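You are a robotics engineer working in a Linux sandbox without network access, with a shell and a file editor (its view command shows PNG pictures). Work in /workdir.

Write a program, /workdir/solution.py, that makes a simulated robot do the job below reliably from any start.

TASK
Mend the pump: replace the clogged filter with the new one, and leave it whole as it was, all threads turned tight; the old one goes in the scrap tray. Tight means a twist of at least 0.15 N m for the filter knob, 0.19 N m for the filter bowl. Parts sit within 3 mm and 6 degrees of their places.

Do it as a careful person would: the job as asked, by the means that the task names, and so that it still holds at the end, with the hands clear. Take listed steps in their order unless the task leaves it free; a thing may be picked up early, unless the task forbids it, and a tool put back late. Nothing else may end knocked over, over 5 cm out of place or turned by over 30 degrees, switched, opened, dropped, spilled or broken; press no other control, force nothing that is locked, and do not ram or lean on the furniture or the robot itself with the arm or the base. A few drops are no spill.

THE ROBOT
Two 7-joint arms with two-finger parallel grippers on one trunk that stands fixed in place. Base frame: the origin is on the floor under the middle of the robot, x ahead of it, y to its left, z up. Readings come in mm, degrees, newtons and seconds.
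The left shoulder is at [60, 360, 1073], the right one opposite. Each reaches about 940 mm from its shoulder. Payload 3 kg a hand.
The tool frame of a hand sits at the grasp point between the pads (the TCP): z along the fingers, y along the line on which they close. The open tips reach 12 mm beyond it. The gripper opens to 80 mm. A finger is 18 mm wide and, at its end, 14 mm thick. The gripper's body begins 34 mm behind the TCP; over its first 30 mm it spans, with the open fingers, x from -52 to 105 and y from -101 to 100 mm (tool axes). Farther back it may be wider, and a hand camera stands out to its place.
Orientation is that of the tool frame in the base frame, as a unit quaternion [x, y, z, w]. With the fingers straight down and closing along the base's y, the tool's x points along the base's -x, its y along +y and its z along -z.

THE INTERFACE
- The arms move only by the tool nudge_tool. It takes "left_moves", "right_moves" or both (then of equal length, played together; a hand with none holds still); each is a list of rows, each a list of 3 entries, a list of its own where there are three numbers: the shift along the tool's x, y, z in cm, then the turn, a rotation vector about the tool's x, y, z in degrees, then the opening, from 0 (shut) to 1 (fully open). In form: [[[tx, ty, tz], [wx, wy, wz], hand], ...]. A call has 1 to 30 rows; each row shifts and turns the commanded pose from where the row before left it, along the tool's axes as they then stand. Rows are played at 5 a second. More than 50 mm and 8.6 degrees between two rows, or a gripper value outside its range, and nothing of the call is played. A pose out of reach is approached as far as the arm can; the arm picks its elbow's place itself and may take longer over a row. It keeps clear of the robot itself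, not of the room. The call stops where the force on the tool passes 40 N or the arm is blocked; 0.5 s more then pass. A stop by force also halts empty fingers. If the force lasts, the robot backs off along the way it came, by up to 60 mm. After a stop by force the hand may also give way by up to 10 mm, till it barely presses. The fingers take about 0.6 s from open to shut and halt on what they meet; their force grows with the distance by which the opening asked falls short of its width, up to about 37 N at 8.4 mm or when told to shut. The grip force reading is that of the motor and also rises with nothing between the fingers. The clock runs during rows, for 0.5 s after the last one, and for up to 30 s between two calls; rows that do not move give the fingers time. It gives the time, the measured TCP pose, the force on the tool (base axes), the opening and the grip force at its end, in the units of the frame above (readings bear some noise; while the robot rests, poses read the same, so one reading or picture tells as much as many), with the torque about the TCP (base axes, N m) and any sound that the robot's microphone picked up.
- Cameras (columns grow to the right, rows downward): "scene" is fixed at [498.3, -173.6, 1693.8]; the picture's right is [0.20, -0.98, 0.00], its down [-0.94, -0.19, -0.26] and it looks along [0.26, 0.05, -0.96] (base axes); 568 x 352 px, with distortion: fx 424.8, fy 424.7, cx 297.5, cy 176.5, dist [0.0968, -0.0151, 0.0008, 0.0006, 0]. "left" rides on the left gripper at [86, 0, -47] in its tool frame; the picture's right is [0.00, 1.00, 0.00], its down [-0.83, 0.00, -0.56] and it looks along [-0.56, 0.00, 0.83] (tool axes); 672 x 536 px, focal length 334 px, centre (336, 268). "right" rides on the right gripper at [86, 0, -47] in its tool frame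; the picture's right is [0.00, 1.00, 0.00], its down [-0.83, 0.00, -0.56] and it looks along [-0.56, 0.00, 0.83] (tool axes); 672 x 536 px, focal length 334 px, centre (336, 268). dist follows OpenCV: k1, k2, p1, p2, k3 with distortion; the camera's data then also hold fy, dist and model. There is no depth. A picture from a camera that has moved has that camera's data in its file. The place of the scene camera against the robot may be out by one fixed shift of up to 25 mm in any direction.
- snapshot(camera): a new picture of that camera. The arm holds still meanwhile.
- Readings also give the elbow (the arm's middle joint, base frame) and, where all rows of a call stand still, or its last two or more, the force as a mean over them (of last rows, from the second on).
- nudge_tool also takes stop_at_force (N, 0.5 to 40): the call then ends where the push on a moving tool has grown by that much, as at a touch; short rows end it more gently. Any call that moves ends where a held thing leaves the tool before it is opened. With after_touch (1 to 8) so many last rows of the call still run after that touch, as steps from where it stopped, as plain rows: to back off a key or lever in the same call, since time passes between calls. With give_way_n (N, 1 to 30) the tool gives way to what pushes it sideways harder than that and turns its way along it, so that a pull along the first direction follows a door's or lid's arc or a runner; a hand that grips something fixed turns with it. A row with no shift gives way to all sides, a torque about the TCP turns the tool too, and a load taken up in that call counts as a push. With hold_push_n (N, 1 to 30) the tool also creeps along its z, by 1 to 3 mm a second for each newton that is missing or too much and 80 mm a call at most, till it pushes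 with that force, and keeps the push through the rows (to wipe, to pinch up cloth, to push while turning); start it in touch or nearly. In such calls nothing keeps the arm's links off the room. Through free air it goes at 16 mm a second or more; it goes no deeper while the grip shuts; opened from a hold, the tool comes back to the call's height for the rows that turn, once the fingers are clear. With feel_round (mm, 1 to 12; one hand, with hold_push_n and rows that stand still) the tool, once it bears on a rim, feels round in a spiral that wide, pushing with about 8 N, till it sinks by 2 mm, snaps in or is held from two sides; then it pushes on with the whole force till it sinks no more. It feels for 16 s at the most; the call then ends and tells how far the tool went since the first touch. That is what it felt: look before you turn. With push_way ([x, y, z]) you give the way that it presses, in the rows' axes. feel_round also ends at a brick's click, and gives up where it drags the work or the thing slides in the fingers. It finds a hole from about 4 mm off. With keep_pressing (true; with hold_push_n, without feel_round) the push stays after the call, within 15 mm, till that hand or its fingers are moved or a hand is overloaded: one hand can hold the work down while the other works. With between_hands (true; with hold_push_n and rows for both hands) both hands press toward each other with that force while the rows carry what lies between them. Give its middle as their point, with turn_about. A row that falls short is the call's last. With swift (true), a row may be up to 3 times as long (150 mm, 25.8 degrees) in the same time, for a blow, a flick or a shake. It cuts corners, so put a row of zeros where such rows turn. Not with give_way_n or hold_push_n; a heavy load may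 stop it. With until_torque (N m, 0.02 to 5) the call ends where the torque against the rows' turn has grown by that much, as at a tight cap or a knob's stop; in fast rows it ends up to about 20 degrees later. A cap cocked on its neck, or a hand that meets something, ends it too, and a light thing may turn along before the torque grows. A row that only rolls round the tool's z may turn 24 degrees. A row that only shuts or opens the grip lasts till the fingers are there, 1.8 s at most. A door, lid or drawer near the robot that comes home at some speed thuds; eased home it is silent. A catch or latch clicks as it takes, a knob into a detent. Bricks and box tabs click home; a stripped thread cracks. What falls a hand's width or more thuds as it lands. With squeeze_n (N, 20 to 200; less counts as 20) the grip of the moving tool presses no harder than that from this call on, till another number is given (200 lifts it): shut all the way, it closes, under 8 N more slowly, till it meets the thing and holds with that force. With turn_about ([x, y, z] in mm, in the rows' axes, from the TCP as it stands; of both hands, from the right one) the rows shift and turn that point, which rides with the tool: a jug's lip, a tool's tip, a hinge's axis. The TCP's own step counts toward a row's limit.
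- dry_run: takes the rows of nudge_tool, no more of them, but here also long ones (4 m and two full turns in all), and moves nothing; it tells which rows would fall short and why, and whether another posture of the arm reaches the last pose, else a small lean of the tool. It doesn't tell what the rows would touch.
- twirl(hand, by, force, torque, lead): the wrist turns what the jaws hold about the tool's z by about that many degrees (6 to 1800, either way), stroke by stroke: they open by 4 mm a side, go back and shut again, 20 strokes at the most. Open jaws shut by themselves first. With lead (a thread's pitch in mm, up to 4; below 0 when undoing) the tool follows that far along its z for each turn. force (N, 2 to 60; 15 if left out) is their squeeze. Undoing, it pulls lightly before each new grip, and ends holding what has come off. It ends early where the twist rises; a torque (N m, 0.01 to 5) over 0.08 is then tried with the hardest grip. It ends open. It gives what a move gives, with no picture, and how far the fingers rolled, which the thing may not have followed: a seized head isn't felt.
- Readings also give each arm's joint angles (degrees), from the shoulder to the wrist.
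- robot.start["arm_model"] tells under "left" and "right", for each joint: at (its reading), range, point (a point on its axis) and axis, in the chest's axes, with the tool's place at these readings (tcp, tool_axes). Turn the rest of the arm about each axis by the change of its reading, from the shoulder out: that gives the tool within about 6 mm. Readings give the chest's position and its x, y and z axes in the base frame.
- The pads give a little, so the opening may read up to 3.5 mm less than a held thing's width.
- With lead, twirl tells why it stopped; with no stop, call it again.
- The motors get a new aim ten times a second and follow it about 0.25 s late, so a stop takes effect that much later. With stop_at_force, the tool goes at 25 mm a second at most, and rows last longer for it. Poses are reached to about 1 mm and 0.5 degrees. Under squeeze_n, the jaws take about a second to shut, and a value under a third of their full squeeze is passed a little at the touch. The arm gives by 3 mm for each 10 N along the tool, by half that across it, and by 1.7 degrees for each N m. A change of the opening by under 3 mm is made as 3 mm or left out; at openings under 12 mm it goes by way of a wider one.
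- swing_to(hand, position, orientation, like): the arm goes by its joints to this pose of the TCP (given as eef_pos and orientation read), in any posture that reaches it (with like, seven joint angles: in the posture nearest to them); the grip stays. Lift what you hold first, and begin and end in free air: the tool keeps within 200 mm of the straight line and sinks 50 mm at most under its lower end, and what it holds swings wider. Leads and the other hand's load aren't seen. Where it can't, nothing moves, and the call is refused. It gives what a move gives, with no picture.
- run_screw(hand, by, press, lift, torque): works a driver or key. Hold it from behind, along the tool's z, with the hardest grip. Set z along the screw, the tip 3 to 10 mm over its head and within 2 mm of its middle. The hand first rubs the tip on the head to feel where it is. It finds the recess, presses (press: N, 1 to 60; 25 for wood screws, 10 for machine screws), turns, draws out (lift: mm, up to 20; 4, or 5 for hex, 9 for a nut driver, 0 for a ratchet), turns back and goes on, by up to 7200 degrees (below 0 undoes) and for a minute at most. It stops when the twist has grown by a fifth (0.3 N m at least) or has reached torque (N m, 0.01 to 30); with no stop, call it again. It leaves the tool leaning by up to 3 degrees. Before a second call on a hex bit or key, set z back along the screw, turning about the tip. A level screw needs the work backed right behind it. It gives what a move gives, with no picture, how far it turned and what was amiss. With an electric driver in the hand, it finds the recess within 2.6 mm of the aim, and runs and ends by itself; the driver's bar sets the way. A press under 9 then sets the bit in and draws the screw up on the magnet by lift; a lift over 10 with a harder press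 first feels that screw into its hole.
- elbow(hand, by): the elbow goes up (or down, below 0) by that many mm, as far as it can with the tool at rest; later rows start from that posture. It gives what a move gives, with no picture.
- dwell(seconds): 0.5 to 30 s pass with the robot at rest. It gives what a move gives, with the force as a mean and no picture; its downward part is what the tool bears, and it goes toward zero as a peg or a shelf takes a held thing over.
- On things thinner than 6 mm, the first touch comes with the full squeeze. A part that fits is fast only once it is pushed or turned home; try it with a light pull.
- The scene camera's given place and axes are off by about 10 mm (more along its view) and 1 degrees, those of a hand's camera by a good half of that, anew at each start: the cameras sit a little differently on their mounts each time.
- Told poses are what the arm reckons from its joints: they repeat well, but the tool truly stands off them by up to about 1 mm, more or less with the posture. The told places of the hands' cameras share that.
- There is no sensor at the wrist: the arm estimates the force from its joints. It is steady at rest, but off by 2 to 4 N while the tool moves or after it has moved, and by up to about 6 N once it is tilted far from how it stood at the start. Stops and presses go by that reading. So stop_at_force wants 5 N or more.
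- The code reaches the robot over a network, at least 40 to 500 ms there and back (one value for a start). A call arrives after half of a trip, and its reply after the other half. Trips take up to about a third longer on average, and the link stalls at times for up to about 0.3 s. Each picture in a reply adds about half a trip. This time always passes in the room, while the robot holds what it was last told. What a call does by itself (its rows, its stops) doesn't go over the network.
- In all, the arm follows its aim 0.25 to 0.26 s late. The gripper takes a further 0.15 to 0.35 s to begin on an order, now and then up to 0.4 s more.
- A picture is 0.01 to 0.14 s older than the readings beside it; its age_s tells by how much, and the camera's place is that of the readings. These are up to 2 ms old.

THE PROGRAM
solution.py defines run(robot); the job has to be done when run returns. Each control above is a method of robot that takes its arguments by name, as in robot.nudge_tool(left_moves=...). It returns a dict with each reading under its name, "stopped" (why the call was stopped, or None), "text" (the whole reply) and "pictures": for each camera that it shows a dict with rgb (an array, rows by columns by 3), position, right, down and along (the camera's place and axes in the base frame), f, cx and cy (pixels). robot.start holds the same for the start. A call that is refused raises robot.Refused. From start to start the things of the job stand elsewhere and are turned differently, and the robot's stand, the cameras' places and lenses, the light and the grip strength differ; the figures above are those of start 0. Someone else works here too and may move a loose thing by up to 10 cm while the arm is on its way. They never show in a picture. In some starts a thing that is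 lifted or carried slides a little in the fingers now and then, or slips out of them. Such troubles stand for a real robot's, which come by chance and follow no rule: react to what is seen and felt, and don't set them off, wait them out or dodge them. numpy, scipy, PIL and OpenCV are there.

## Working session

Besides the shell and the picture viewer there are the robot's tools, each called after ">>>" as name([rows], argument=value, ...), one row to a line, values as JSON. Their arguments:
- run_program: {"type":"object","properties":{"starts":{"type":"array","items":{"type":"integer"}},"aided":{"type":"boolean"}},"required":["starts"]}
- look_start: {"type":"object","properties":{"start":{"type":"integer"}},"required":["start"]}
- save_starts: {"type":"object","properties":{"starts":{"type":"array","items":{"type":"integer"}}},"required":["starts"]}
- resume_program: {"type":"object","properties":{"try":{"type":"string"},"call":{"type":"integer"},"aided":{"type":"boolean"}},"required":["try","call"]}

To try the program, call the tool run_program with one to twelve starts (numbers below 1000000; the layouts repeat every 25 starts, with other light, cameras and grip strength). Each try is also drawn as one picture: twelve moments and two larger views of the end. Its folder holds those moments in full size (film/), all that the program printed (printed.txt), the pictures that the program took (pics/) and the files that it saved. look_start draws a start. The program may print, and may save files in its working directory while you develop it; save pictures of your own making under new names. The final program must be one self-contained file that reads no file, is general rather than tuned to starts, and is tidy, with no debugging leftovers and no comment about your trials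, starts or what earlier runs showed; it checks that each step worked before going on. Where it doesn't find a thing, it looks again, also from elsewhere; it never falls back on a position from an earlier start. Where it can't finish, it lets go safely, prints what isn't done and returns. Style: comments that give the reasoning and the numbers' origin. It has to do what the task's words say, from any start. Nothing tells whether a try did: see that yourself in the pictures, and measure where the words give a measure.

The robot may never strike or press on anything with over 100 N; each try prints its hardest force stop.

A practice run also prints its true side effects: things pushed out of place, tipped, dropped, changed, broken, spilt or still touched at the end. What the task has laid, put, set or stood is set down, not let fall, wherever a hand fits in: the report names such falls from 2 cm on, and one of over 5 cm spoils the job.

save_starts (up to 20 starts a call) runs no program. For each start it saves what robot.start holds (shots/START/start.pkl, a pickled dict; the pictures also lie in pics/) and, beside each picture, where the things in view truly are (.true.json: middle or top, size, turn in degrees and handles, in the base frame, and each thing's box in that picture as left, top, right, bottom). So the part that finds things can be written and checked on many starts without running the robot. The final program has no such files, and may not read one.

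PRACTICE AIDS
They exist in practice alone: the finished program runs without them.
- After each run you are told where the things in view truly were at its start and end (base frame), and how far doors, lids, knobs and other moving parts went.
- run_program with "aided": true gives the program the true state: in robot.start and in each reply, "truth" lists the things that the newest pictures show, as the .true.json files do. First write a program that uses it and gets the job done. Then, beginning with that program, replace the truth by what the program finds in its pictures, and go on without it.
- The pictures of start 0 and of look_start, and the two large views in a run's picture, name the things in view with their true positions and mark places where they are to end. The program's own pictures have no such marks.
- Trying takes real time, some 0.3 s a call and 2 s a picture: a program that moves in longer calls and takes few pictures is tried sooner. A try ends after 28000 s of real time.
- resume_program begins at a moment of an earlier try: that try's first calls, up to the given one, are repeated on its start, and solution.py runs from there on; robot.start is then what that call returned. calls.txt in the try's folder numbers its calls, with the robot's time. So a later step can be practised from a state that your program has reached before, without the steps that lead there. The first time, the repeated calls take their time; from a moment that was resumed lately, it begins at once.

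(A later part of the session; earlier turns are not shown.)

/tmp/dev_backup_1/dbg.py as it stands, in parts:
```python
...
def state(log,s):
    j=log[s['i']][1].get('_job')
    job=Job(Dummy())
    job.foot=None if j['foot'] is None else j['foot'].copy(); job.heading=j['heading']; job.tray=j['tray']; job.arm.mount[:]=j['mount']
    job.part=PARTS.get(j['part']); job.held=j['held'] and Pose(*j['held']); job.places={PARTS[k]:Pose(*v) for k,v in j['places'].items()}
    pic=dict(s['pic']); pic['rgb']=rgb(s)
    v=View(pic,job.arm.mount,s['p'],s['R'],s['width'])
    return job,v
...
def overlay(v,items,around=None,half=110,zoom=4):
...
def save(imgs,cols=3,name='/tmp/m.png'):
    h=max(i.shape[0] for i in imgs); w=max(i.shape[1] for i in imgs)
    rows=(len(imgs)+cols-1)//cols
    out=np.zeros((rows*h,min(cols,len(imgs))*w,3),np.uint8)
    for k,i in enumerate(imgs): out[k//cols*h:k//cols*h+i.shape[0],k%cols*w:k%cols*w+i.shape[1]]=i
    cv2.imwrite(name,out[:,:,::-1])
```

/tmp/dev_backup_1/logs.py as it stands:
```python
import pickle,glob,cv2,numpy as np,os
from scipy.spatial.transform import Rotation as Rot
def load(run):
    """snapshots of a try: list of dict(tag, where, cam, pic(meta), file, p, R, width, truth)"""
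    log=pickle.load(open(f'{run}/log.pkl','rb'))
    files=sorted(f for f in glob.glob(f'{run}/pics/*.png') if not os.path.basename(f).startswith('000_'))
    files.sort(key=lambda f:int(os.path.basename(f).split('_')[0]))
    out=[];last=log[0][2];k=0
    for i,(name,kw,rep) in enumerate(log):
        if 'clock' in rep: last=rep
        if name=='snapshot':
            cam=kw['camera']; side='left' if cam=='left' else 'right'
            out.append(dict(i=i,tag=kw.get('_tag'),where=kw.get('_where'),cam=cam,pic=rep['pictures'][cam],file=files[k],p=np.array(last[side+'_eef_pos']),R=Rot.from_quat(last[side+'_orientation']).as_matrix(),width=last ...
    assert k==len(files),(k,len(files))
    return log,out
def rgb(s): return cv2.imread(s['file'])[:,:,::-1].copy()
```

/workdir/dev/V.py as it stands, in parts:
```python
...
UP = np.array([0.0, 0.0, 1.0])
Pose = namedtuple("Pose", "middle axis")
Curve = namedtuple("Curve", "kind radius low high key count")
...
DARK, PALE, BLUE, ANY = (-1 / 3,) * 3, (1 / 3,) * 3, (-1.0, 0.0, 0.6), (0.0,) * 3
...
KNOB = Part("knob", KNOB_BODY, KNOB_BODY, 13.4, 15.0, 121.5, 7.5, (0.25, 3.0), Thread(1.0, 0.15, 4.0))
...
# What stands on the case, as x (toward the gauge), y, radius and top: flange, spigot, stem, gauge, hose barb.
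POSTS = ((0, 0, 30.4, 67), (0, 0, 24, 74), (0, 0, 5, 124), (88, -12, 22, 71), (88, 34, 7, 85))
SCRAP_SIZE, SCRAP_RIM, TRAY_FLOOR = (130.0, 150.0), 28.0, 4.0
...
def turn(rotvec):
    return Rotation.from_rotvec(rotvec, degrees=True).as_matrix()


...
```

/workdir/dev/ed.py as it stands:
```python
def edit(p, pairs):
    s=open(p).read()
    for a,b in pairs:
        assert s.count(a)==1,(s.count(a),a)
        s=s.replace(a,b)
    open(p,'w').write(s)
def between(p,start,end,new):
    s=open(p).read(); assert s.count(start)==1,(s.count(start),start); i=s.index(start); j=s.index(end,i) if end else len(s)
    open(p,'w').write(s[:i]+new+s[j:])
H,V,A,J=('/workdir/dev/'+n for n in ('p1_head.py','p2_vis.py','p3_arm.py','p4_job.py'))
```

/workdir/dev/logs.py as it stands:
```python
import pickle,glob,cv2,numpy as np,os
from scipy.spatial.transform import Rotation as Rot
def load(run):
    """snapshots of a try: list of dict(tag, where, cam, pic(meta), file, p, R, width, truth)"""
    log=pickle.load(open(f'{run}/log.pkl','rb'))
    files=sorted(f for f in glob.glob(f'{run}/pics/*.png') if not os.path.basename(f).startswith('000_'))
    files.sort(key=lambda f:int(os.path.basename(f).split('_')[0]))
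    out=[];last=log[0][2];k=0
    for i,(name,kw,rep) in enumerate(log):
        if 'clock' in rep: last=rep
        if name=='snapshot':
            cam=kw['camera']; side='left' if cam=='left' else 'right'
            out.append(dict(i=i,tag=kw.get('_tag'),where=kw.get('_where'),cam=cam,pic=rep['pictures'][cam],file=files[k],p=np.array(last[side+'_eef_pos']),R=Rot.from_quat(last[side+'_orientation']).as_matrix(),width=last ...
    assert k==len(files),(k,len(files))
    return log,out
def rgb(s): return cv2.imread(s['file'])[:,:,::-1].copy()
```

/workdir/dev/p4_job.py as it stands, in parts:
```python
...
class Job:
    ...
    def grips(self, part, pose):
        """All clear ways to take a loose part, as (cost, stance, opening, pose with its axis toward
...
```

```bash
cd /workdir; sed -n 330,760p dev/p4_job.py
```

```text
        return (-PUMP_SHORT < along) & (along < PUMP_LONG) & (abs(across) < PUMP_SHORT)

    def search(self, part):
        """Look for a part where it was last, then from the other side, then all over the table."""
        last, views, hunches = self.places.get(part), [], []
        stations = [Stance(outlook, yaw, 0.0) for yaw in (0.0, 150.0) for outlook in OUTLOOKS]
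        if last is not None:
            if apart(last.middle, self.foot) < 60 and (pose := self.on_stem(self.visit_stem(), part)):
                return pose
            spot = at_most(last.middle, 740)
            stations[:0] = [Stance(np.r_[spot, self.height(TRAVEL)], 0.0, 0.0),
                            Stance(np.r_[spot, self.height(TRAVEL + 40)], 160.0, 0.0)]
        for station in stations:
            self.over(station)
            views.append(self.arm.look())
            if pose := self.pick_out(views, part, hunches):
                return pose
        raise Mishap(f"the {part.name} is not to be seen")

    def find(self, part):
        self.places[part] = self.search(part)
        return self.places[part]

    # ------------------------------------------------------------ gripping and setting down

    def grips(self, part, pose):
        """All clear ways to take a loose part, as (cost, stance, opening, pose with its axis toward
        the end that will be up). The usual grip costs least. One that is shallow, narrow, or on a
        lying part askew, further down or by the ends, serves to get the part out of a corner."""
        points = self.obstacles(but=part)
        points, body = points[apart(points, pose.middle) < 200], cloud(part, pose)
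        floor = max(pose.middle[2] - depth(part, pose.axis), self.foot[2])
        if lying(pose):
            ways = product(heading_of(pose.axis) + np.arange(-270, 361, 90), (0, -20, 20), (0, 1, 2, 2.5))
        else:
            ways = product(range(-80, 220, 10), [0], [0])
        for (square, skew, slide), lean, shallow, narrow in product(ways, np.arange(-22.5, 46, 7.5), (0, 4), (0, 9)):
            yaw = float(square + skew)
            # A filter has no top of its own: its end toward the camera is the one that can be raised.
            flip = not part.thread and pose.axis @ (-level(yaw) if lying(pose) else UP) < 0
            meant = Pose(pose.middle, -pose.axis if flip else pose.axis)
            ends = by_ends(in_hand(meant, Stance(pose.middle, yaw, lean)))
            if ends:  # the fingertips come down to just over its axis
                tcp = pose.middle + (part.radius / 5 + FINGERTIP) * UP
            elif lying(pose):  # they come 6 past its widest
                tcp = pose.middle + (1 - slide) * part.grip * meant.axis + 6 * UP
            else:
                tcp = pose.middle + part.grip * np.sign(pose.axis[2]) * pose.axis
                skew = angle(pose.axis, level(yaw + 90)) - 90
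            stance = at_height(Stance(tcp, yaw, lean), max(tcp[2] + shallow, floor + 2.5 + hand_drop(lean)))
            held = in_hand(meant, stance)
            opening = min(span(part, held) + GAPE - narrow, 80.0)
            boxes = hand_boxes(opening)
            if YAWS[0] < yaw < YAWS[1] and stance.tcp[2] < tcp[2] + 4.5 and clearance(stance, boxes, body) > 2:
                gap = clearance(stance, boxes, points)
                awry = 200 if ends else abs((slant(held) - lean_to_set_down(held) + 180) % 360 - 180)
                failures = sum(abs(yaw - failed) < 20 for failed in self.failed_grips)
                cost = abs(lean) / 2 + abs(yaw) / 50 + 6 * shallow + 3 * narrow + 40 * slide + 5 * abs(skew)
                if gap > 2:
                    yield cost + (part is not OLD) * awry + 40 * failures + 2 * max(0, 12 - gap), stance, opening, meant

    def look_closely(self, part, pose):
        """A loose part's exact pose from just above, or None if it is no longer there. Only
        from so near can the knob's two ends be told apart for sure."""
        view = self.arm.look()
        leeway = play((3, 3, 1), STILL if abs(pose.axis[2]) > 0.999 else (2, 2, 5))
        ends = [pose.axis, -pose.axis] if part.thread else [pose.axis]
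        fits = [settle(view, part.shape, Pose(pose.middle, axis), leeway) for axis in ends]
        best = max(fits, key=lambda guess: support(view, part.shape, guess))
        return best if support(view, part.shape, best) > FAINT else None

    def pick_up(self, part, pose):
        """Come down over a loose part and take it, once two looks in a row agree on its pose.
        The loose bowl is tall enough to be in the palm's way; if it is near, it is moved first."""
        bowl = self.places[BOWL]
        if part is not BOWL and not self.mounted(BOWL, bowl) and apart(bowl.middle, pose.middle) < 100:
            self.pick_up(BOWL, self.find(BOWL))
            self.park()
        for slack in range(4, 4 + 2 * TRIES, 2):  # looks from opposite sides may differ by 6 for good
            stance, self.arm.opening, pose = self.first_in_reach(self.grips(part, pose))
            self.over(shifted(stance, 50 * UP))
            self.arm.go(shifted(stance, 50 * UP), stride=25)
            now = self.look_closely(part, pose)
            if now and apart(now.middle, pose.middle) < slack and angle(now.axis, pose.axis) < 10:
                break
            if now is None:
                self.decoys.append(pose.middle)
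            pose = now or self.find(part)
        else:
            raise Mishap(f"the {part.name} does not keep still")
        self.places[part], self.decoys = now, []
        self.failed_grips.append(stance.yaw)
        stance = shifted(stance, now.middle - pose.middle)
        stance = at_height(stance, max(stance.tcp[2], self.height(2.5 + hand_drop(stance.lean))))
        self.arm.go(shifted(stance, 40 * UP), within=1.0)
        self.take(part, now, stance)
        self.failed_grips = []

    def take(self, part, pose, stance):
        """Feel down round a part to the given stance and shut the jaws on it."""
        if not self.arm.feel(stance.tcp - self.arm.tcp, 2.5):
            self.arm.go(stance, within=0.7)
        elif self.arm.tcp[2] > stance.tcp[2] + 2.5:
            raise Mishap(f"the fingers came down on something at the {part.name}")
        self.arm.jaws(0)
        held = in_hand(pose, self.arm.stance)
        # The pads give by up to 3.5, and by its ends the knob is 6 thinner beside its hub.
        if not (-8 if by_ends(held) else -4.5) < self.arm.width - span(part, held) < 3:
            raise Mishap(f"the fingers did not shut on the {part.name}")
        self.part, self.held = part, held

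    def lost_grip(self):
        return self.part is not None and self.arm.width < span(self.part, self.held) / 3

    def check_grip(self):
        if self.lost_grip():
            raise Mishap(f"the {self.part.name} is no longer in the fingers")

    def note_held(self, view):
        """Follow a slide in the fingers. One view tells little about a shift along its own line
        of sight, so the known pose is kept unless another fits clearly better."""
        tool, shape = self.arm.tool, self.part.shape
        known = Pose(self.arm.tcp + tool @ self.held.middle, tool @ self.held.axis)
        still, slid = (settle(view, shape, known, play(shift, tilt, tool))
                       for shift, tilt in (((0.5, 0.3, 0.4), (0.5, 0.7, 0)), ((3, 0.3, 3), (0.5, 5, 0))))
        best = slid if support(view, shape, slid) > max(support(view, shape, still) + 0.1, LIKELY) else still
        self.held = Pose((best.middle - self.arm.tcp) @ tool, best.axis @ tool)

    def held_pose(self):
        return Pose(self.arm.tcp + self.arm.tool @ self.held.middle, self.arm.tool @ self.held.axis)

    def let_go(self):
        """Open the jaws, and note where the part is left if there was one."""
        if self.part is not None:
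            self.places[self.part], self.part = self.held_pose(), None
        self.arm.jaws(min(80.0, self.arm.width + GAPE))

    def landing(self, middle, floor, yaw, lean):
        """The stance at which the held part meets a level floor at that place, or gets as near
        to it as the hand's own corners allow."""
        low = depth(self.part, facing(yaw, lean) @ self.held.axis)
        stance = holding(self.held, np.r_[middle[:2], floor + low], yaw, lean)
        return at_height(stance, max(stance.tcp[2], floor + hand_drop(lean) + 3))

    def set_down(self, stance):
        """Lower the held part until it touches, let go, and draw back along the fingers."""
        self.over(stance)
        self.arm.go(shifted(stance, 35 * UP), stride=25)
        self.check_grip()
        spare = np.clip(stance.tcp[2] - self.height(hand_drop(stance.lean) + 3), 0, 10)
        touched = self.arm.feel((stance.tcp[2] - spare - self.arm.tcp[2]) * UP, spare + 3)
        if self.arm.tcp[2] > stance.tcp[2] + 10 or spare > 6 and not touched:
            self.clutter.append(self.held_pose().middle)
            raise Mishap(f"the place for the {self.part.name} is not as it looked")
        self.let_go()
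        self.arm.go(shifted(self.arm.stance, -40 * self.arm.tool[:, 2]), stride=12)

    def park(self):
        """Stand the held part on free table near the pump. Above all the place is to be far in
        from the edge, as a part that slips out can tumble a hand's length."""
        lean, work_area = lean_to_set_down(self.held), np.r_[SHOULDER[:2] + [550, 0], self.foot[2]]
        spots = grid(work_area, 480, 6)
        bare = bare_table(self.overviews, spots)
        taken, table = spots[~bare], largest_patch(spots[bare], 6)
        others = [pose for part, pose in self.places.items() if part is not self.part]
        points, boxes, choices = self.obstacles(), hand_boxes(80.0), []
        for spot in grid(work_area, 300, 20):
            free = min(apart(taken, spot).min(), apart(points, spot).min() - 25)
            if free > 40 and 430 < apart(spot, SHOULDER) < 720:
                crowding = sum(max(0, 140 - apart(spot, pose.middle)) for pose in others)  # 140 leaves the palm free
                cost = apart(spot, self.foot) / 2 + 2 * crowding - 2 * min(inside(table, spot), 190) - min(free, 70)
                # Leaning far, the arm only reaches with the hand's back to one side.
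                for rank, yaw in enumerate((0.0, 90.0, -70.0, 180.0) if lean < 20 else (90.0, -70.0, 130.0)):
                    stance, top = self.landing(spot, self.foot[2], yaw, lean), facing(yaw, lean) @ self.held.axis
                    # A part that is left lying also needs room for the grip that will stand it up.
                    then = stance if top[2] > 0.7 else Stance(stance.tcp, heading_of(-top), LEANS[0])
                    if then.yaw > YAWS[0] + 10 and all(clearance(s, boxes, points) > 25 for s in (stance, then)):
                        choices.append((cost + 20 * rank, stance))
        self.set_down(*self.first_in_reach(choices))

    def fetch(self, part, pose):
        """Get a loose part upright into the hand. One that lies takes a second or third grip,
        and so does one from the pump's top, where it may have leant on something."""
        for _ in range(TRIES):
            self.pick_up(part, pose)
            if angle(self.held.axis, -UP) < 8 and not self.on_case(pose.middle):
                return
            self.park()
            pose = self.find(part)
        raise Mishap(f"the {part.name} will not stand")

    # ------------------------------------------------------------ work on the stem

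    def straddle(self, part, yaw=0.0):
        """Grip a part on the stem exactly on the stem's axis: turning about any other line
        would drag the pump along. Gives how far the part stands over its seat."""
        pose = self.on_stem(self.visit_stem(yaw), part)
        if pose is None:
            raise Mishap(f"the {part.name} is not on the pump")
        self.places[part] = pose
        middle = np.r_[self.foot[:2], pose.middle[2]]
        self.arm.opening = 2 * part.radius + GAPE
        self.arm.go(Stance(middle + (part.height / 2 + 20) * UP, yaw, 0.0), within=1.0, stride=15)
        self.take(part, pose, Stance(middle + part.grip * UP, yaw, 0.0))
        return pose.middle[2] - self.height(part.seat)

    def twirl(self, way):
        """A minute of strokes on (way 1) or off (-1) the thread; gives why they ended early.
        The twist is limited both ways: a part can also catch at the top of its thread, and
        0.8 N m turns the whole pump."""
        part, self.part = self.part, None
        stopped = self.arm.call("twirl", hand=self.arm.side, by=1800 * way, force=18,
                                lead=way * part.thread.pitch, torque=part.thread.tight)
        if "come off" in stopped:
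            self.arm.jaws(0)
            self.part = part
        else:
            self.arm.jaws(2 * part.radius + GAPE)
        return stopped

    def draw_off(self):
        """Lift the held part off the stem; False, with the jaws open, if it is still fast.
        The pull is watched, as the pump is light enough to come up with it, and it begins very
        slowly, as the last bit of a thread catches at a jerk."""
        if self.arm.feel(5 * UP, stride=0.3) or self.arm.feel(7 * UP):
            self.let_go()
            return False
        self.rise()
        return True

    def unscrew(self, part):
        """Undo a part and lift it off."""
        for _ in range(TRIES):
            above = self.straddle(part)
            if above > THREAD_LENGTH - 1:
                if self.draw_off():
                    return
                self.straddle(part)
            elif above < 1.5:
                self.arm.roll(-40)  # a tight thread wants the hardest grip until it is slack
            if "come off" in self.twirl(-1) and self.draw_off():
                return
        raise Mishap(f"the {part.name} does not come off")

    def line_up(self):
        """Bring the held part upright over the stem, with both seen in one picture."""
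        for _ in range(TRIES):
            stance = holding(self.held, self.foot + (CARRY + self.part.height / 2) * UP, 0.0, slant(self.held))
            if apart(self.arm.tcp, stance.tcp) > 10:
                self.over(stance)
            self.arm.go(stance, within=1.0)
            self.check_grip()
            view = self.arm.look()
            self.note_held(view)
            if not self.note_stem(view, 10):
                self.visit_stem()
            elif apart(self.held_pose().middle, self.foot) < 3 and abs(slant(self.held) - stance.lean) < 3:
                return
        raise Mishap(f"the {self.part.name} cannot be lined up")

    def lower_onto_stem(self):
        """Lower the held part onto the stem as far as it goes by itself, and let go."""
        self.line_up()
        part, lean = self.part, slant(self.held)
        rest = part.seat + (THREAD_LENGTH if part.thread else 0)
        # The knob would fall off the stud's tip, 4 over its rest; the others are caught by then.
        leeway = 2.0 if part is KNOB else 5.0
        self.arm.go(holding(self.held, self.foot + (CARRY - 6 + part.height / 2) * UP, 0.0, lean), within=0.5)
        self.arm.feel(holding(self.held, self.foot + (rest - 8) * UP, 0.0, lean).tcp - self.arm.tcp, 8 + leeway)
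        for _ in range(2):
            if self.held_pose().middle[2] > self.height(rest + leeway):
                self.arm.play([(STILL, STILL)] * 3, hold_push_n=8, feel_round=4)
        self.check_grip()
        if self.held_pose().middle[2] < self.height(rest + leeway):
            self.let_go()
        elif self.draw_off():
            raise Mishap(f"the {part.name} does not go onto the stem")

    def screw_home(self, part):
        """Run a part down its thread until the twist rises and a touch finds it at its seat.
        One that gets no lower has caught askew or not at all, and is taken off for a new start."""
        above = np.inf
        for _ in range(TRIES):
            self.straddle(part)
            twist_rose = self.twirl(1)
            before, above = above, self.feel_top(part, 15.0) - self.height(part.seat + part.height / 2)
            if twist_rose and above < 1.0:
                return
            if above > max(1.0, before - 0.5):
                self.unscrew(part)
                break
        raise Mishap(f"the {part.name} does not run down its thread")

    def tighten(self, part):
        """Turn on in small steps, reading the twist at rest. The reading has an offset that goes
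        with the posture and wanders by 0.15 N m, so it is taken against the unloaded hand, and
        the aim is three times what the task asks: still too little to turn the pump. The pads
        may slip on the knob before that; twice the task's twist has to be reached."""
        self.straddle(part, yaw=120.0)  # from here the wrist has half a turn to go
        readings = [self.arm.read("torque")[2]]
        while len(readings) <= 20 and readings[-1] - readings[0] < 3 * part.thread.tight:
            self.arm.roll(part.thread.stride)
            readings.append(self.arm.read("torque")[2])
        self.let_go()
        twist = max(readings) - (readings[0] + self.arm.read("torque")[2]) / 2
        self.rise()
        if twist < 2 * part.thread.tight:
            raise Mishap(f"the {part.name} does not get tight")
        print(f"The {part.name} took a twist of {twist:.2f} N m.")

    # ------------------------------------------------------------ the steps

    def take_off(self, part):
        """Take a threaded part off and stand it aside. One that has fallen clear stays where it
        is until it is needed."""
        pose = self.find(part)
        if self.mounted(part, pose):
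            self.unscrew(part)
        elif apart(pose.middle, self.foot) < 150:
            self.pick_up(part, pose)
        else:
            return
        self.park()

    def find_tray(self):
        """Look at the scrap tray, first from near where it was last."""
        stations = [Stance(outlook, yaw, 0.0) for yaw in (0.0, 60.0) for outlook in OUTLOOKS]
        if self.tray is not None:
            middle = self.tray.mean(0)
            spot = at_most(middle, min(apart(middle, SHOULDER) - 90, 730))
            stations.insert(0, Stance(np.r_[spot, self.height(TRAVEL + 10)], heading_of(middle - SHOULDER), 0.0))
        for station in stations:
            self.over(station)
            if self.note_tray(self.arm.look()):
                return
        raise Mishap("the scrap tray is not to be seen")

    def scrapped(self):
        self.find_tray()
        pose = self.find(OLD)
        return inside(self.tray, pose.middle) > 10

    def scrap(self):
        """Set the clogged filter down well inside the scrap tray, and see that it is there."""
        if self.scrapped():
            return
        pose = self.places[OLD]
        if not self.mounted(OLD, pose):
            self.pick_up(OLD, pose)
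        else:
            self.straddle(OLD)
            if not self.draw_off():
                raise Mishap("the clogged filter is stuck")
        outward = heading_of(self.tray.mean(0) - SHOULDER)
        points, boxes, choices = self.obstacles(), hand_boxes(self.arm.width + GAPE), []
        # The tray is at the end of the arm's reach; leaning the fingers outward adds to that.
        ways = (outward, -1), (outward + 180, 1), (outward - 30, -1)
        for spot, (yaw, sign), lean in product(grid(self.tray.mean(0), 45, 15), ways, range(0, 50, 10)):
            stance = self.landing(spot, self.height(TRAY_FLOOR), yaw, sign * lean)
            gap, margin = clearance(stance, boxes, points), inside(self.tray, spot)
            if gap > 5 and margin > 38 and yaw < YAWS[1]:
                choices.append((lean + abs(yaw) / 20 - margin / 2 - min(gap, 15), stance))
        self.set_down(*self.first_in_reach(choices))
        if not self.scrapped():
            raise Mishap("the clogged filter is not in the tray")

    def put_on(self, part):
        pose = self.find(part)
        if not self.mounted(part, pose):
            self.fetch(part, pose)
            self.lower_onto_stem()
        if part.thread:
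            self.screw_home(part)
            self.tighten(part)
        pose = self.on_stem(self.visit_stem(), part)
        if pose is None or pose.middle[2] > self.height(part.seat + 2.5):
            raise Mishap(f"the {part.name} is not in its seat")

    def recover(self):
        """After a mishap: note where a lost part fell, put down one still held, and get clear."""
        self.arm.call("dwell", seconds=1.5)  # what fell has to come to rest
        self.decoys = []
        if self.part is None or self.lost_grip():
            self.let_go()
        elif apart(self.arm.tcp, self.foot) > 15 or self.draw_off():
            self.park()
        if self.foot is not None:
            self.rise()

    def attempt(self, what, step, *arguments):
        for again in range(TRIES):
            try:
                if again:
                    self.recover()
                step(*arguments)
                return True
            except (Mishap, self.robot.Refused) as trouble:
                print(f"Trying to {what}: {trouble}.")
        return False

    def let_go_here(self):
        """The last resort for a part that could not be parked: stand it on what lies below."""
        if self.part is not None and not self.lost_grip():
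            self.arm.feel((self.height(hand_drop(self.arm.stance.lean) + 3) - self.arm.tcp[2]) * UP)
        self.let_go()
        self.rise()

    def withdraw(self):
        self.over(Stance(OUTLOOKS[0], 0.0, 0.0))


def run(robot):
    job = Job(robot)
    steps = [("move the left arm aside", Arm(robot, "left").go, Stance(LEFT_REST, 0.0, 0.0), 20.0),
             ("find the pump", job.find_pump),
             ("find the new filter", job.find, NEW),
             ("take the bowl off", job.take_off, BOWL),
             ("take the knob off", job.take_off, KNOB),
             ("put the clogged filter in the scrap tray", job.scrap),
             ("put the new filter on", job.put_on, NEW),
             ("screw the knob on tight", job.put_on, KNOB),
             ("screw the bowl on tight", job.put_on, BOWL),
             ("take the hand away", job.withdraw)]
    for number, step in enumerate(steps):
        if not job.attempt(*step):
            for last_resort in (job.recover, job.let_go_here):
                with suppress(Mishap, robot.Refused):
                    last_resort()
            print("Not done: " + "; ".join(what for what, *_ in steps[number:]) + ".")
            return
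    print("Done: the filter is changed, and knob and bowl are tight.")
```

```bash
cd /workdir; cat dev/b.sh dev/mk.sh dev/log_tail.py dev/dbg.py; ls runs | tail -20; ls runs/051*/pics | tail -5
```

```text
#!/bin/sh
cd /workdir; dev/mk.sh; cat dev/full.py $1 dev/log_tail.py > solution.py; python3 -m py_compile solution.py && echo built
#!/bin/sh
cd /workdir
cat dev/p1_head.py dev/p2_vis.py > dev/V.py
[ -f dev/p4_job.py ] && cat dev/p1_head.py dev/p2_vis.py dev/p3_arm.py dev/p4_job.py > dev/full.py
exit 0


# ---- development harness ----
import pickle as _pickle, sys as _sys, time as _time
_INJECT = globals().get('_INJECT')
class _Logged:
    def __init__(self, robot):
        self._r = robot; self.start = robot.start; self.Refused = robot.Refused
        self.log = [('start', {}, self._strip(robot.start))]
    @staticmethod
    def _strip(rep):
        out = {k: v for k, v in rep.items() if k != 'pictures'}
        out['pictures'] = {c: {k: v for k, v in p.items() if k != 'rgb'} for c, p in rep.get('pictures', {}).items()}
        return out
    def __getattr__(self, name):
        def call(**kw):
            f = _sys._getframe(1); names = []; job = None
            while f is not None and f.f_code.co_name not in ('run',):
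                names.append(f.f_code.co_name); me = f.f_locals.get('self')
                if type(me).__name__ == 'Job': job = me
                f = f.f_back
            rep = getattr(self._r, name)(**kw)
            if _INJECT: rep = _INJECT(self._r, name, kw, rep, job, names) or rep
            kw = dict(kw); kw['_where'] = '<'.join(names); kw['_tag'] = '<'.join(n for n in names if n not in ('call', 'play', 'look', 'attempt')); kw['_cpu'] = _time.process_time()
            if job is not None:
                kw['_job'] = dict(foot=None if job.foot is None else job.foot.copy(), heading=job.heading, tray=job.tray, mount=job.arm.mount.copy(), part=job.part and job.part.name,
                                  held=job.held and tuple(job.held), places={p.name: tuple(v) for p, v in job.places.items()})
            self.log.append((name, kw, self._strip(rep)))
            return rep
        return call
_run = run
def run(robot):
    w = _Logged(robot)
    try:
        _run(w)
    finally:
        _pickle.dump(w.log, open('log.pkl', 'wb'))
"""rebuild a View + Job state from a logged snapshot"""
import sys; sys.path.insert(0,'/workdir/dev')
import numpy as np, cv2
import full as F
from full import *
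from logs import load, rgb
np.set_printoptions(precision=2,suppress=True,linewidth=200)
PARTS={p.name:p for p in (KNOB,BOWL,NEW,OLD)}
class Dummy:
    start={}
def state(log,s):
    j=log[s['i']][1].get('_job')
    job=Job(Dummy())
    job.foot=None if j['foot'] is None else j['foot'].copy(); job.heading=j['heading']; job.tray=j['tray']; job.arm.mount[:]=j['mount']
    job.part=PARTS.get(j['part']); job.held=j['held'] and Pose(*j['held']); job.places={PARTS[k]:Pose(*v) for k,v in j['places'].items()}
    pic=dict(s['pic']); pic['rgb']=rgb(s)
    v=View(pic,job.arm.mount,s['p'],s['R'],s['width'])
    return job,v
def at(run,i):
    log,snaps=load(run)
    s=[s for s in snaps if s['i']==i][0]
    return (*state(log,s),s)
def overlay(v,items,around=None,half=110,zoom=4):
    img=np.clip(v.rgb,0,255).astype(np.uint8)
    c=v.project(around if around is not None else items[0][1].middle)
    x0,y0=int(c[0])-half,int(c[1])-half
    pad=cv2.copyMakeBorder(img,1000,1000,1000,1000,cv2.BORDER_CONSTANT)
    crop=cv2.resize(pad[y0+1000:y0+1000+2*half,x0+1000:x0+1000+2*half],None,fx=zoom,fy=zoom,interpolation=cv2.INTER_CUBIC)
    cols=[(255,0,0),(0,255,0),(255,255,0),(0,255,255),(255,0,255)]
    for k,(shape,pose) in enumerate(items):
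        pts,px,n,shown,keys=drawn(v,shape,pose)
        for p in px[shown]:
            cv2.circle(crop,(int((p[0]-x0+0.5)*zoom),int((p[1]-y0+0.5)*zoom)),2,cols[k%5],-1)
    return crop
def save(imgs,cols=3,name='/tmp/m.png'):
    h=max(i.shape[0] for i in imgs); w=max(i.shape[1] for i in imgs)
    rows=(len(imgs)+cols-1)//cols
    out=np.zeros((rows*h,min(cols,len(imgs))*w,3),np.uint8)
    for k,i in enumerate(imgs): out[k//cols*h:k//cols*h+i.shape[0],k%cols*w:k%cols*w+i.shape[1]]=i
    cv2.imwrite(name,out[:,:,::-1])
035_start22
036_start22
037_start22
038_start22
039_start22
040_start17
040_start24
040_start4
040_start5
041_start4
042_start4
043_start22
044_start22
045_start22
046_start22
047_start22
048_start22
049_start22
050_start22
051_start22
398_right.png
402_right.json
402_right.png
406_right.json
406_right.png
```

```bash
cd /workdir; cat > /tmp/g.py <<'E'
from dbg import *
log,snaps=load('runs/040_start24')
for s in snaps[:12]: print(s['i'], log[s['i']][1]['_tag'], s['p'])
imgs=[]
for run in ('runs/040_start24','runs/040_start5','runs/040_start4'):
    log,snaps=load(run)
    ss=[s for s in snaps if 'visit_stem' in log[s['i']][1]['_tag']]
    s=ss[0]
    job,v=state(log,s)
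    R=turn(job.heading*UP)
    items=[]
    for x,y,r,top in POSTS[3:]:
        items.append(((Curve("bore",r,-1,0,ANY,48),),Pose(job.foot+R@np.array([x,y,top]),UP)))
    imgs.append(overlay(v,items,around=job.foot+R@np.array([80,5,65]),half=110,zoom=3))
save(imgs)
E
dev/py /tmp/g.py 2>&1 | tail -20 || true; cat dev/py
```

```text
3 find_pump [ 590.2 -189.8 1060. ]
5 find_pump [ 797.5 -165.1  947.7]
7 find_pump [ 798.5 -165.7  946.3]
9 find_pump [ 798.4 -165.3  946.4]
11 find_pump [ 797.3 -166.2  946.1]
21 survey<find_pump [ 560.  -478.  1060.8]
23 sightings<find [ 589.1 -191.9 1060.7]
25 visit_stem<sightings<find<take_off [ 794.6 -166.   928. ]
27 visit_stem<straddle<unscrew<take_off [ 796.7 -165.5  930.4]
37 visit_stem<straddle<unscrew<take_off [ 795.3 -165.8  929.7]
54 visit_stem<sightings<find<take_off [ 795.1 -167.3  929.7]
56 visit_stem<straddle<unscrew<take_off [ 796.2 -167.1  929.7]
#!/bin/sh
cd /workdir; PYTHONPATH=$PYTHONPATH:/workdir/dev exec python3 "$@"
```

View /tmp/m.png

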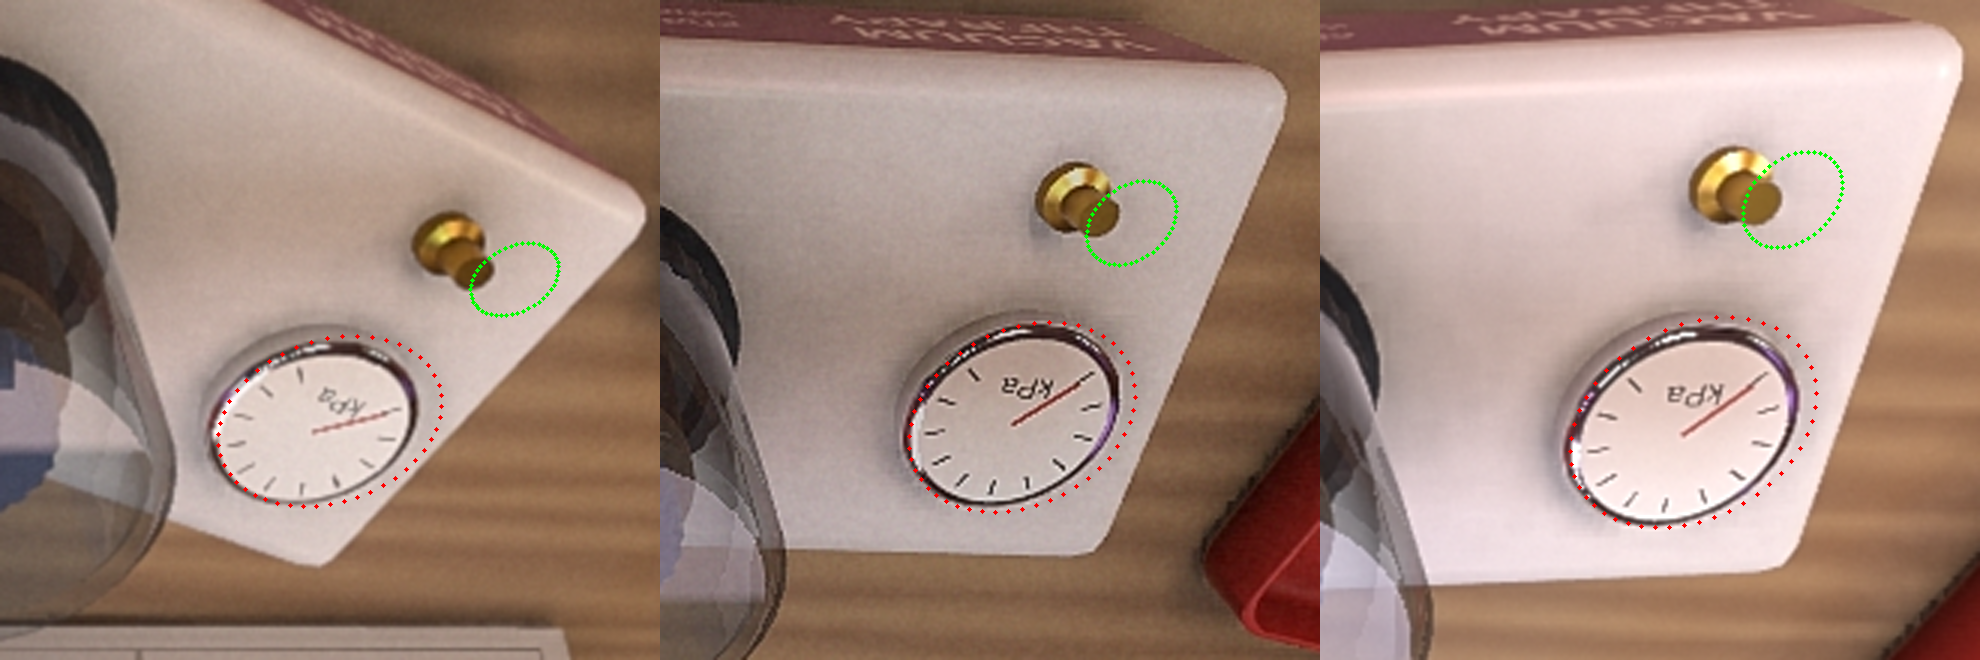

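```bash
cd /workdir; cat > /tmp/g.py <<'E'
from dbg import *
imgs=[]
G=(Curve("bore",20.5,-1,0,ANY,48),); B=(Curve("bore",3.5,-1,0,ANY,16),); B0=(Curve("bore",6,-1,0,ANY,24),)
for run in ('runs/040_start24','runs/040_start5'):
    log,snaps=load(run)
    s0=[s for s in snaps if 'visit_stem' in log[s['i']][1]['_tag']][0]
    job0,_=state(log,s0)
    R=turn(job0.heading*UP)
    for s in [s for s in snaps if log[s['i']][1]['_tag']=='find_pump'][1:]:
        job,v=state(log,s); v.mount[:]=job0.arm.mount
        items=[(G,Pose(job0.foot+R@np.array([88,-12,68]),UP)),(B,Pose(job0.foot+R@np.array([88,34,79]),UP)),(B0,Pose(job0.foot+R@np.array([88,34,61]),UP))]
        imgs.append(overlay(v,items,around=job0.foot+R@np.array([80,5,65]),half=80,zoom=3))
save(imgs,4)
E
dev/py /tmp/g.py 2>&1 | tail -20
```

```text
(no output)
```

View /tmp/m.png

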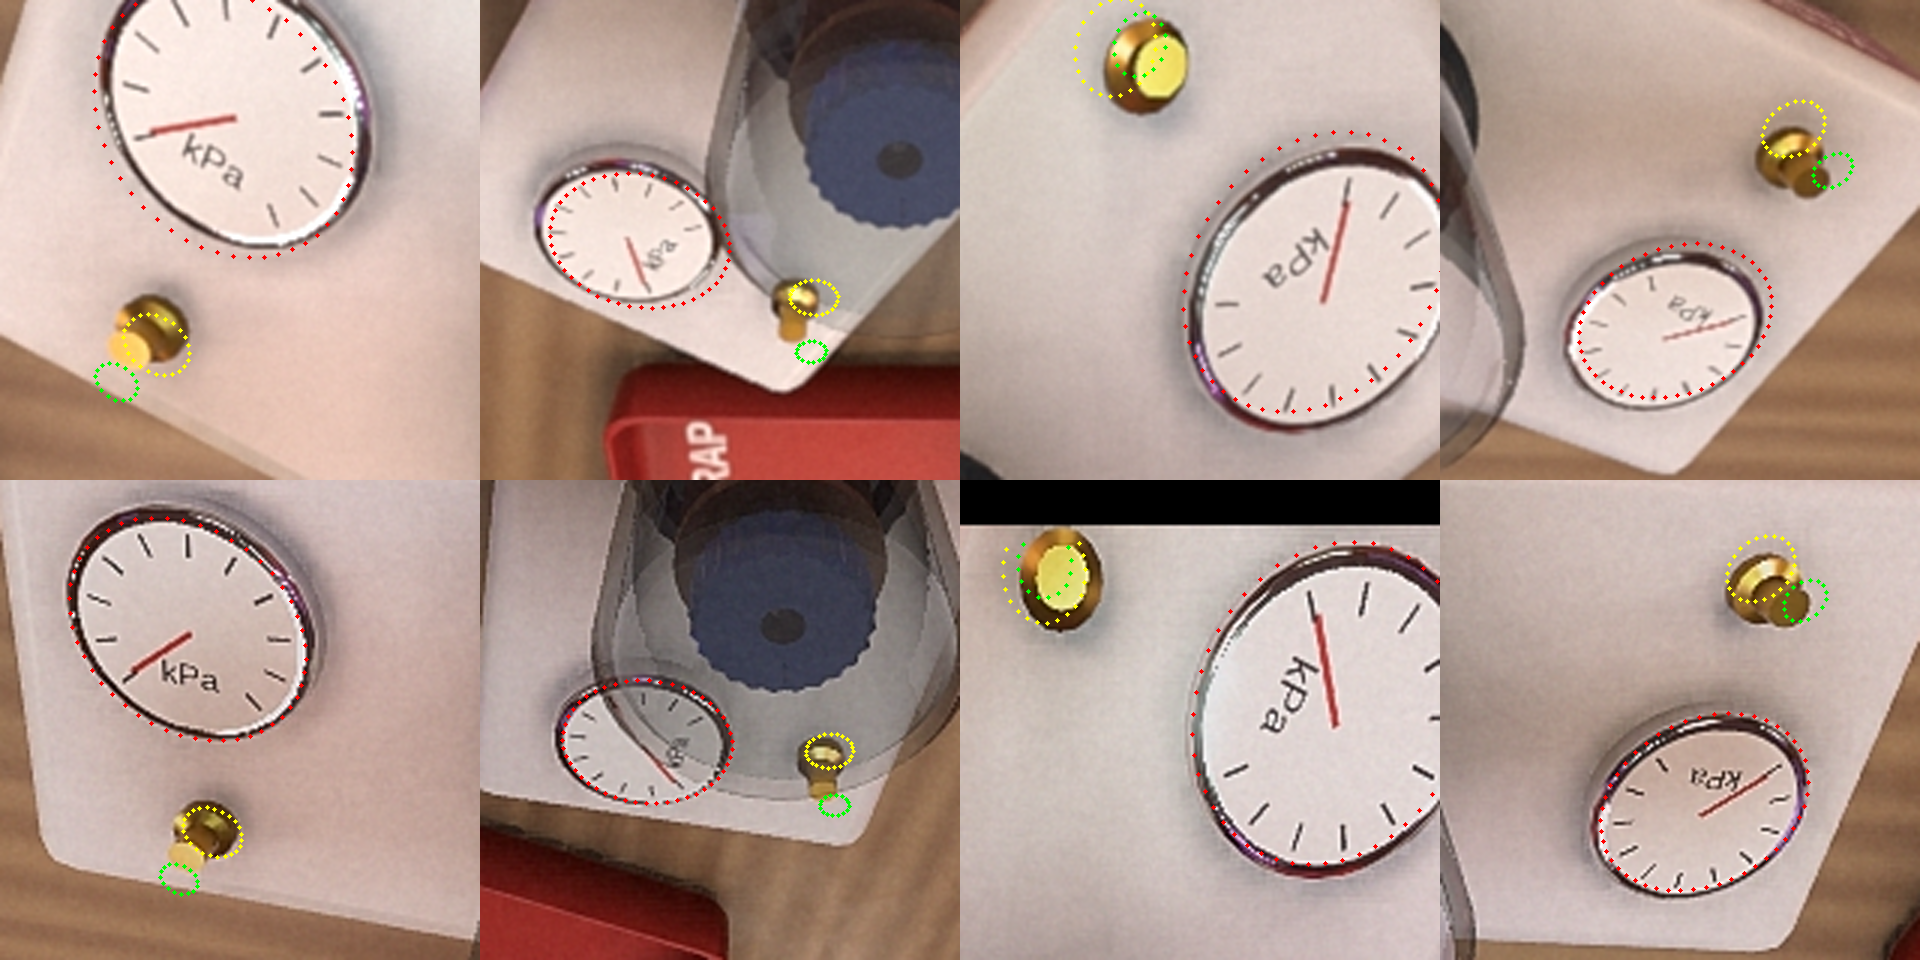

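```bash
cd /workdir; cat > /tmp/e.py <<'E'
from ed import *
edit(H,[("(88, -12, 22, 71), (88, 34, 7, 85))","(88, -13, 21, 68), (88, 32, 5, 77))")])
E
dev/py /tmp/e.py; dev/mk.sh; cat > /tmp/g.py <<'E'
from dbg import *
log,snaps=load('runs/051_start22')
s=snaps[-1]
job,v=state(log,s)
print(log[s['i']][1]['_tag'], job.heading, job.foot, {p.name:(x.middle,x.axis) for p,x in job.places.items()})
pose=job.places[KNOB]
g=sorted(job.grips(KNOB,pose),key=lambda c:c[0])
print(len(g)); 
for c in g[:5]: print(c)
E
dev/py /tmp/g.py; cat dev/mc.py
```

```text
search<find<place<body 66 [ 747.56 -153.95  740.7 ] {'bowl': (array([ 649.11, -280.58,  777.73]), array([0., 0., 1.])), 'clogged filter': (array([747.3 , 100.99, 762.85]), array([0., 0., 1.])), 'new filter': (array([ 748.62, -153.42,  833.9 ]), array([0., 0., 1.])), 'knob': (array([763.02, -92.29, 807.38]), array([-0.02,  0.01, -1.  ]))}
8
(np.float64(182.6043471833434), Stance(tcp=array([763.16, -92.4 , 818.88]), yaw=50.0, lean=np.float64(7.5)), 44.8, Pose(middle=array([763.02, -92.29, 807.38]), axis=array([-0.02,  0.01, -1.  ])))
(np.float64(191.88273808090275), Stance(tcp=array([763.16, -92.4 , 818.88]), yaw=50.0, lean=np.float64(15.0)), 44.8, Pose(middle=array([763.02, -92.29, 807.38]), axis=array([-0.02,  0.01, -1.  ])))
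(np.float64(203.0945645893954), Stance(tcp=array([763.16, -92.4 , 818.88]), yaw=50.0, lean=np.float64(22.5)), 44.8, Pose(middle=array([763.02, -92.29, 807.38]), axis=array([-0.02,  0.01, -1.  ])))
(np.float64(209.87964580520395), Stance(tcp=array([763.16, -92.4 , 818.88]), yaw=50.0, lean=np.float64(7.5)), 35.8, Pose(middle=array([763.02, -92.29, 807.38]), axis=array([-0.02,  0.01, -1.  ])))
(np.float64(215.66269772131662), Stance(tcp=array([763.16, -92.4 , 818.88]), yaw=50.0, lean=np.float64(30.0)), 44.8, Pose(middle=array([763.02, -92.29, 807.38]), axis=array([-0.02,  0.01, -1.  ])))
"""Coverage of Job.grips over random resting poses round and on the pump."""
import sys, importlib, numpy as np
from multiprocessing import Pool
import full as F
from full import *
class R: start={}
def case(seed):
    rng=np.random.default_rng(seed)
    part=[KNOB,BOWL,NEW][seed%3]; top=(seed//3)%4==0
    job=Job(R()); job.foot=np.array([float(sys.argv[2]),-170,740]); job.heading=rng.uniform(50,130)
    job.places={p:Pose(job.foot+p.seat*UP,UP) for p in {KNOB:[NEW],BOWL:[NEW,KNOB],NEW:[]}[part]}
    pts=job.obstacles()
    from scipy.spatial import cKDTree
    tree=cKDTree(pts)
    while True:
        lie=rng.random()<(0.7 if part is not KNOB else 0.15)
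        axis=level(rng.uniform(0,360)) if lie else (UP if rng.random()<0.7 else -UP)
        if lie and rng.random()<0.4: axis=level(job.heading+90*rng.integers(4)+rng.normal()*4)
        a,c=rng.uniform(-140,210),rng.uniform(-140,140)
        m=job.foot+a*level(job.heading)+c*level(job.heading+90)+(depth(part,axis)+(60 if top else 0))*UP
        pose=Pose(m,axis); cl=cloud(part,pose)
        al,ac=(cl-job.foot)@level(job.heading),(cl-job.foot)@level(job.heading+90)
        d=np.hypot(np.maximum(0,np.maximum(-55-al,al-126)),np.maximum(0,abs(ac)-55)).min()
        if top:
            if not job.on_case(m): continue
            hi=pts[pts[:,2]>job.foot[2]+61]
            if cKDTree(hi).query(np.r_[cl,[m]])[0].min()<3: continue
        elif not 0<d<45: continue
        break
    g=[x for x in job.grips(part,pose) if np.linalg.norm(x[1].tcp-207*facing(x[1].yaw,x[1].lean)[:,2]-SHOULDER)<800]
    return part.name,top,lie,len(g)>0,round(a),round(c),round(d),round((heading_of(axis)-job.heading)%360) if lie else int(axis[2]), min([x[0] for x in g],default=-1)
if __name__=='__main__':
    import time;t=time.time()
    with Pool(2) as p: res=p.map(case,range(int(sys.argv[1])))
    for k in sorted({r[:3] for r in res}):
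        rr=[r for r in res if r[:3]==k]; bad=[r[4:8] for r in rr if not r[3]]
        print(k,len(rr),'no grip',len(bad),bad[:5])
    print(time.time()-t)
```

```bash
cd /workdir; dev/b.sh
```

```text
built
```

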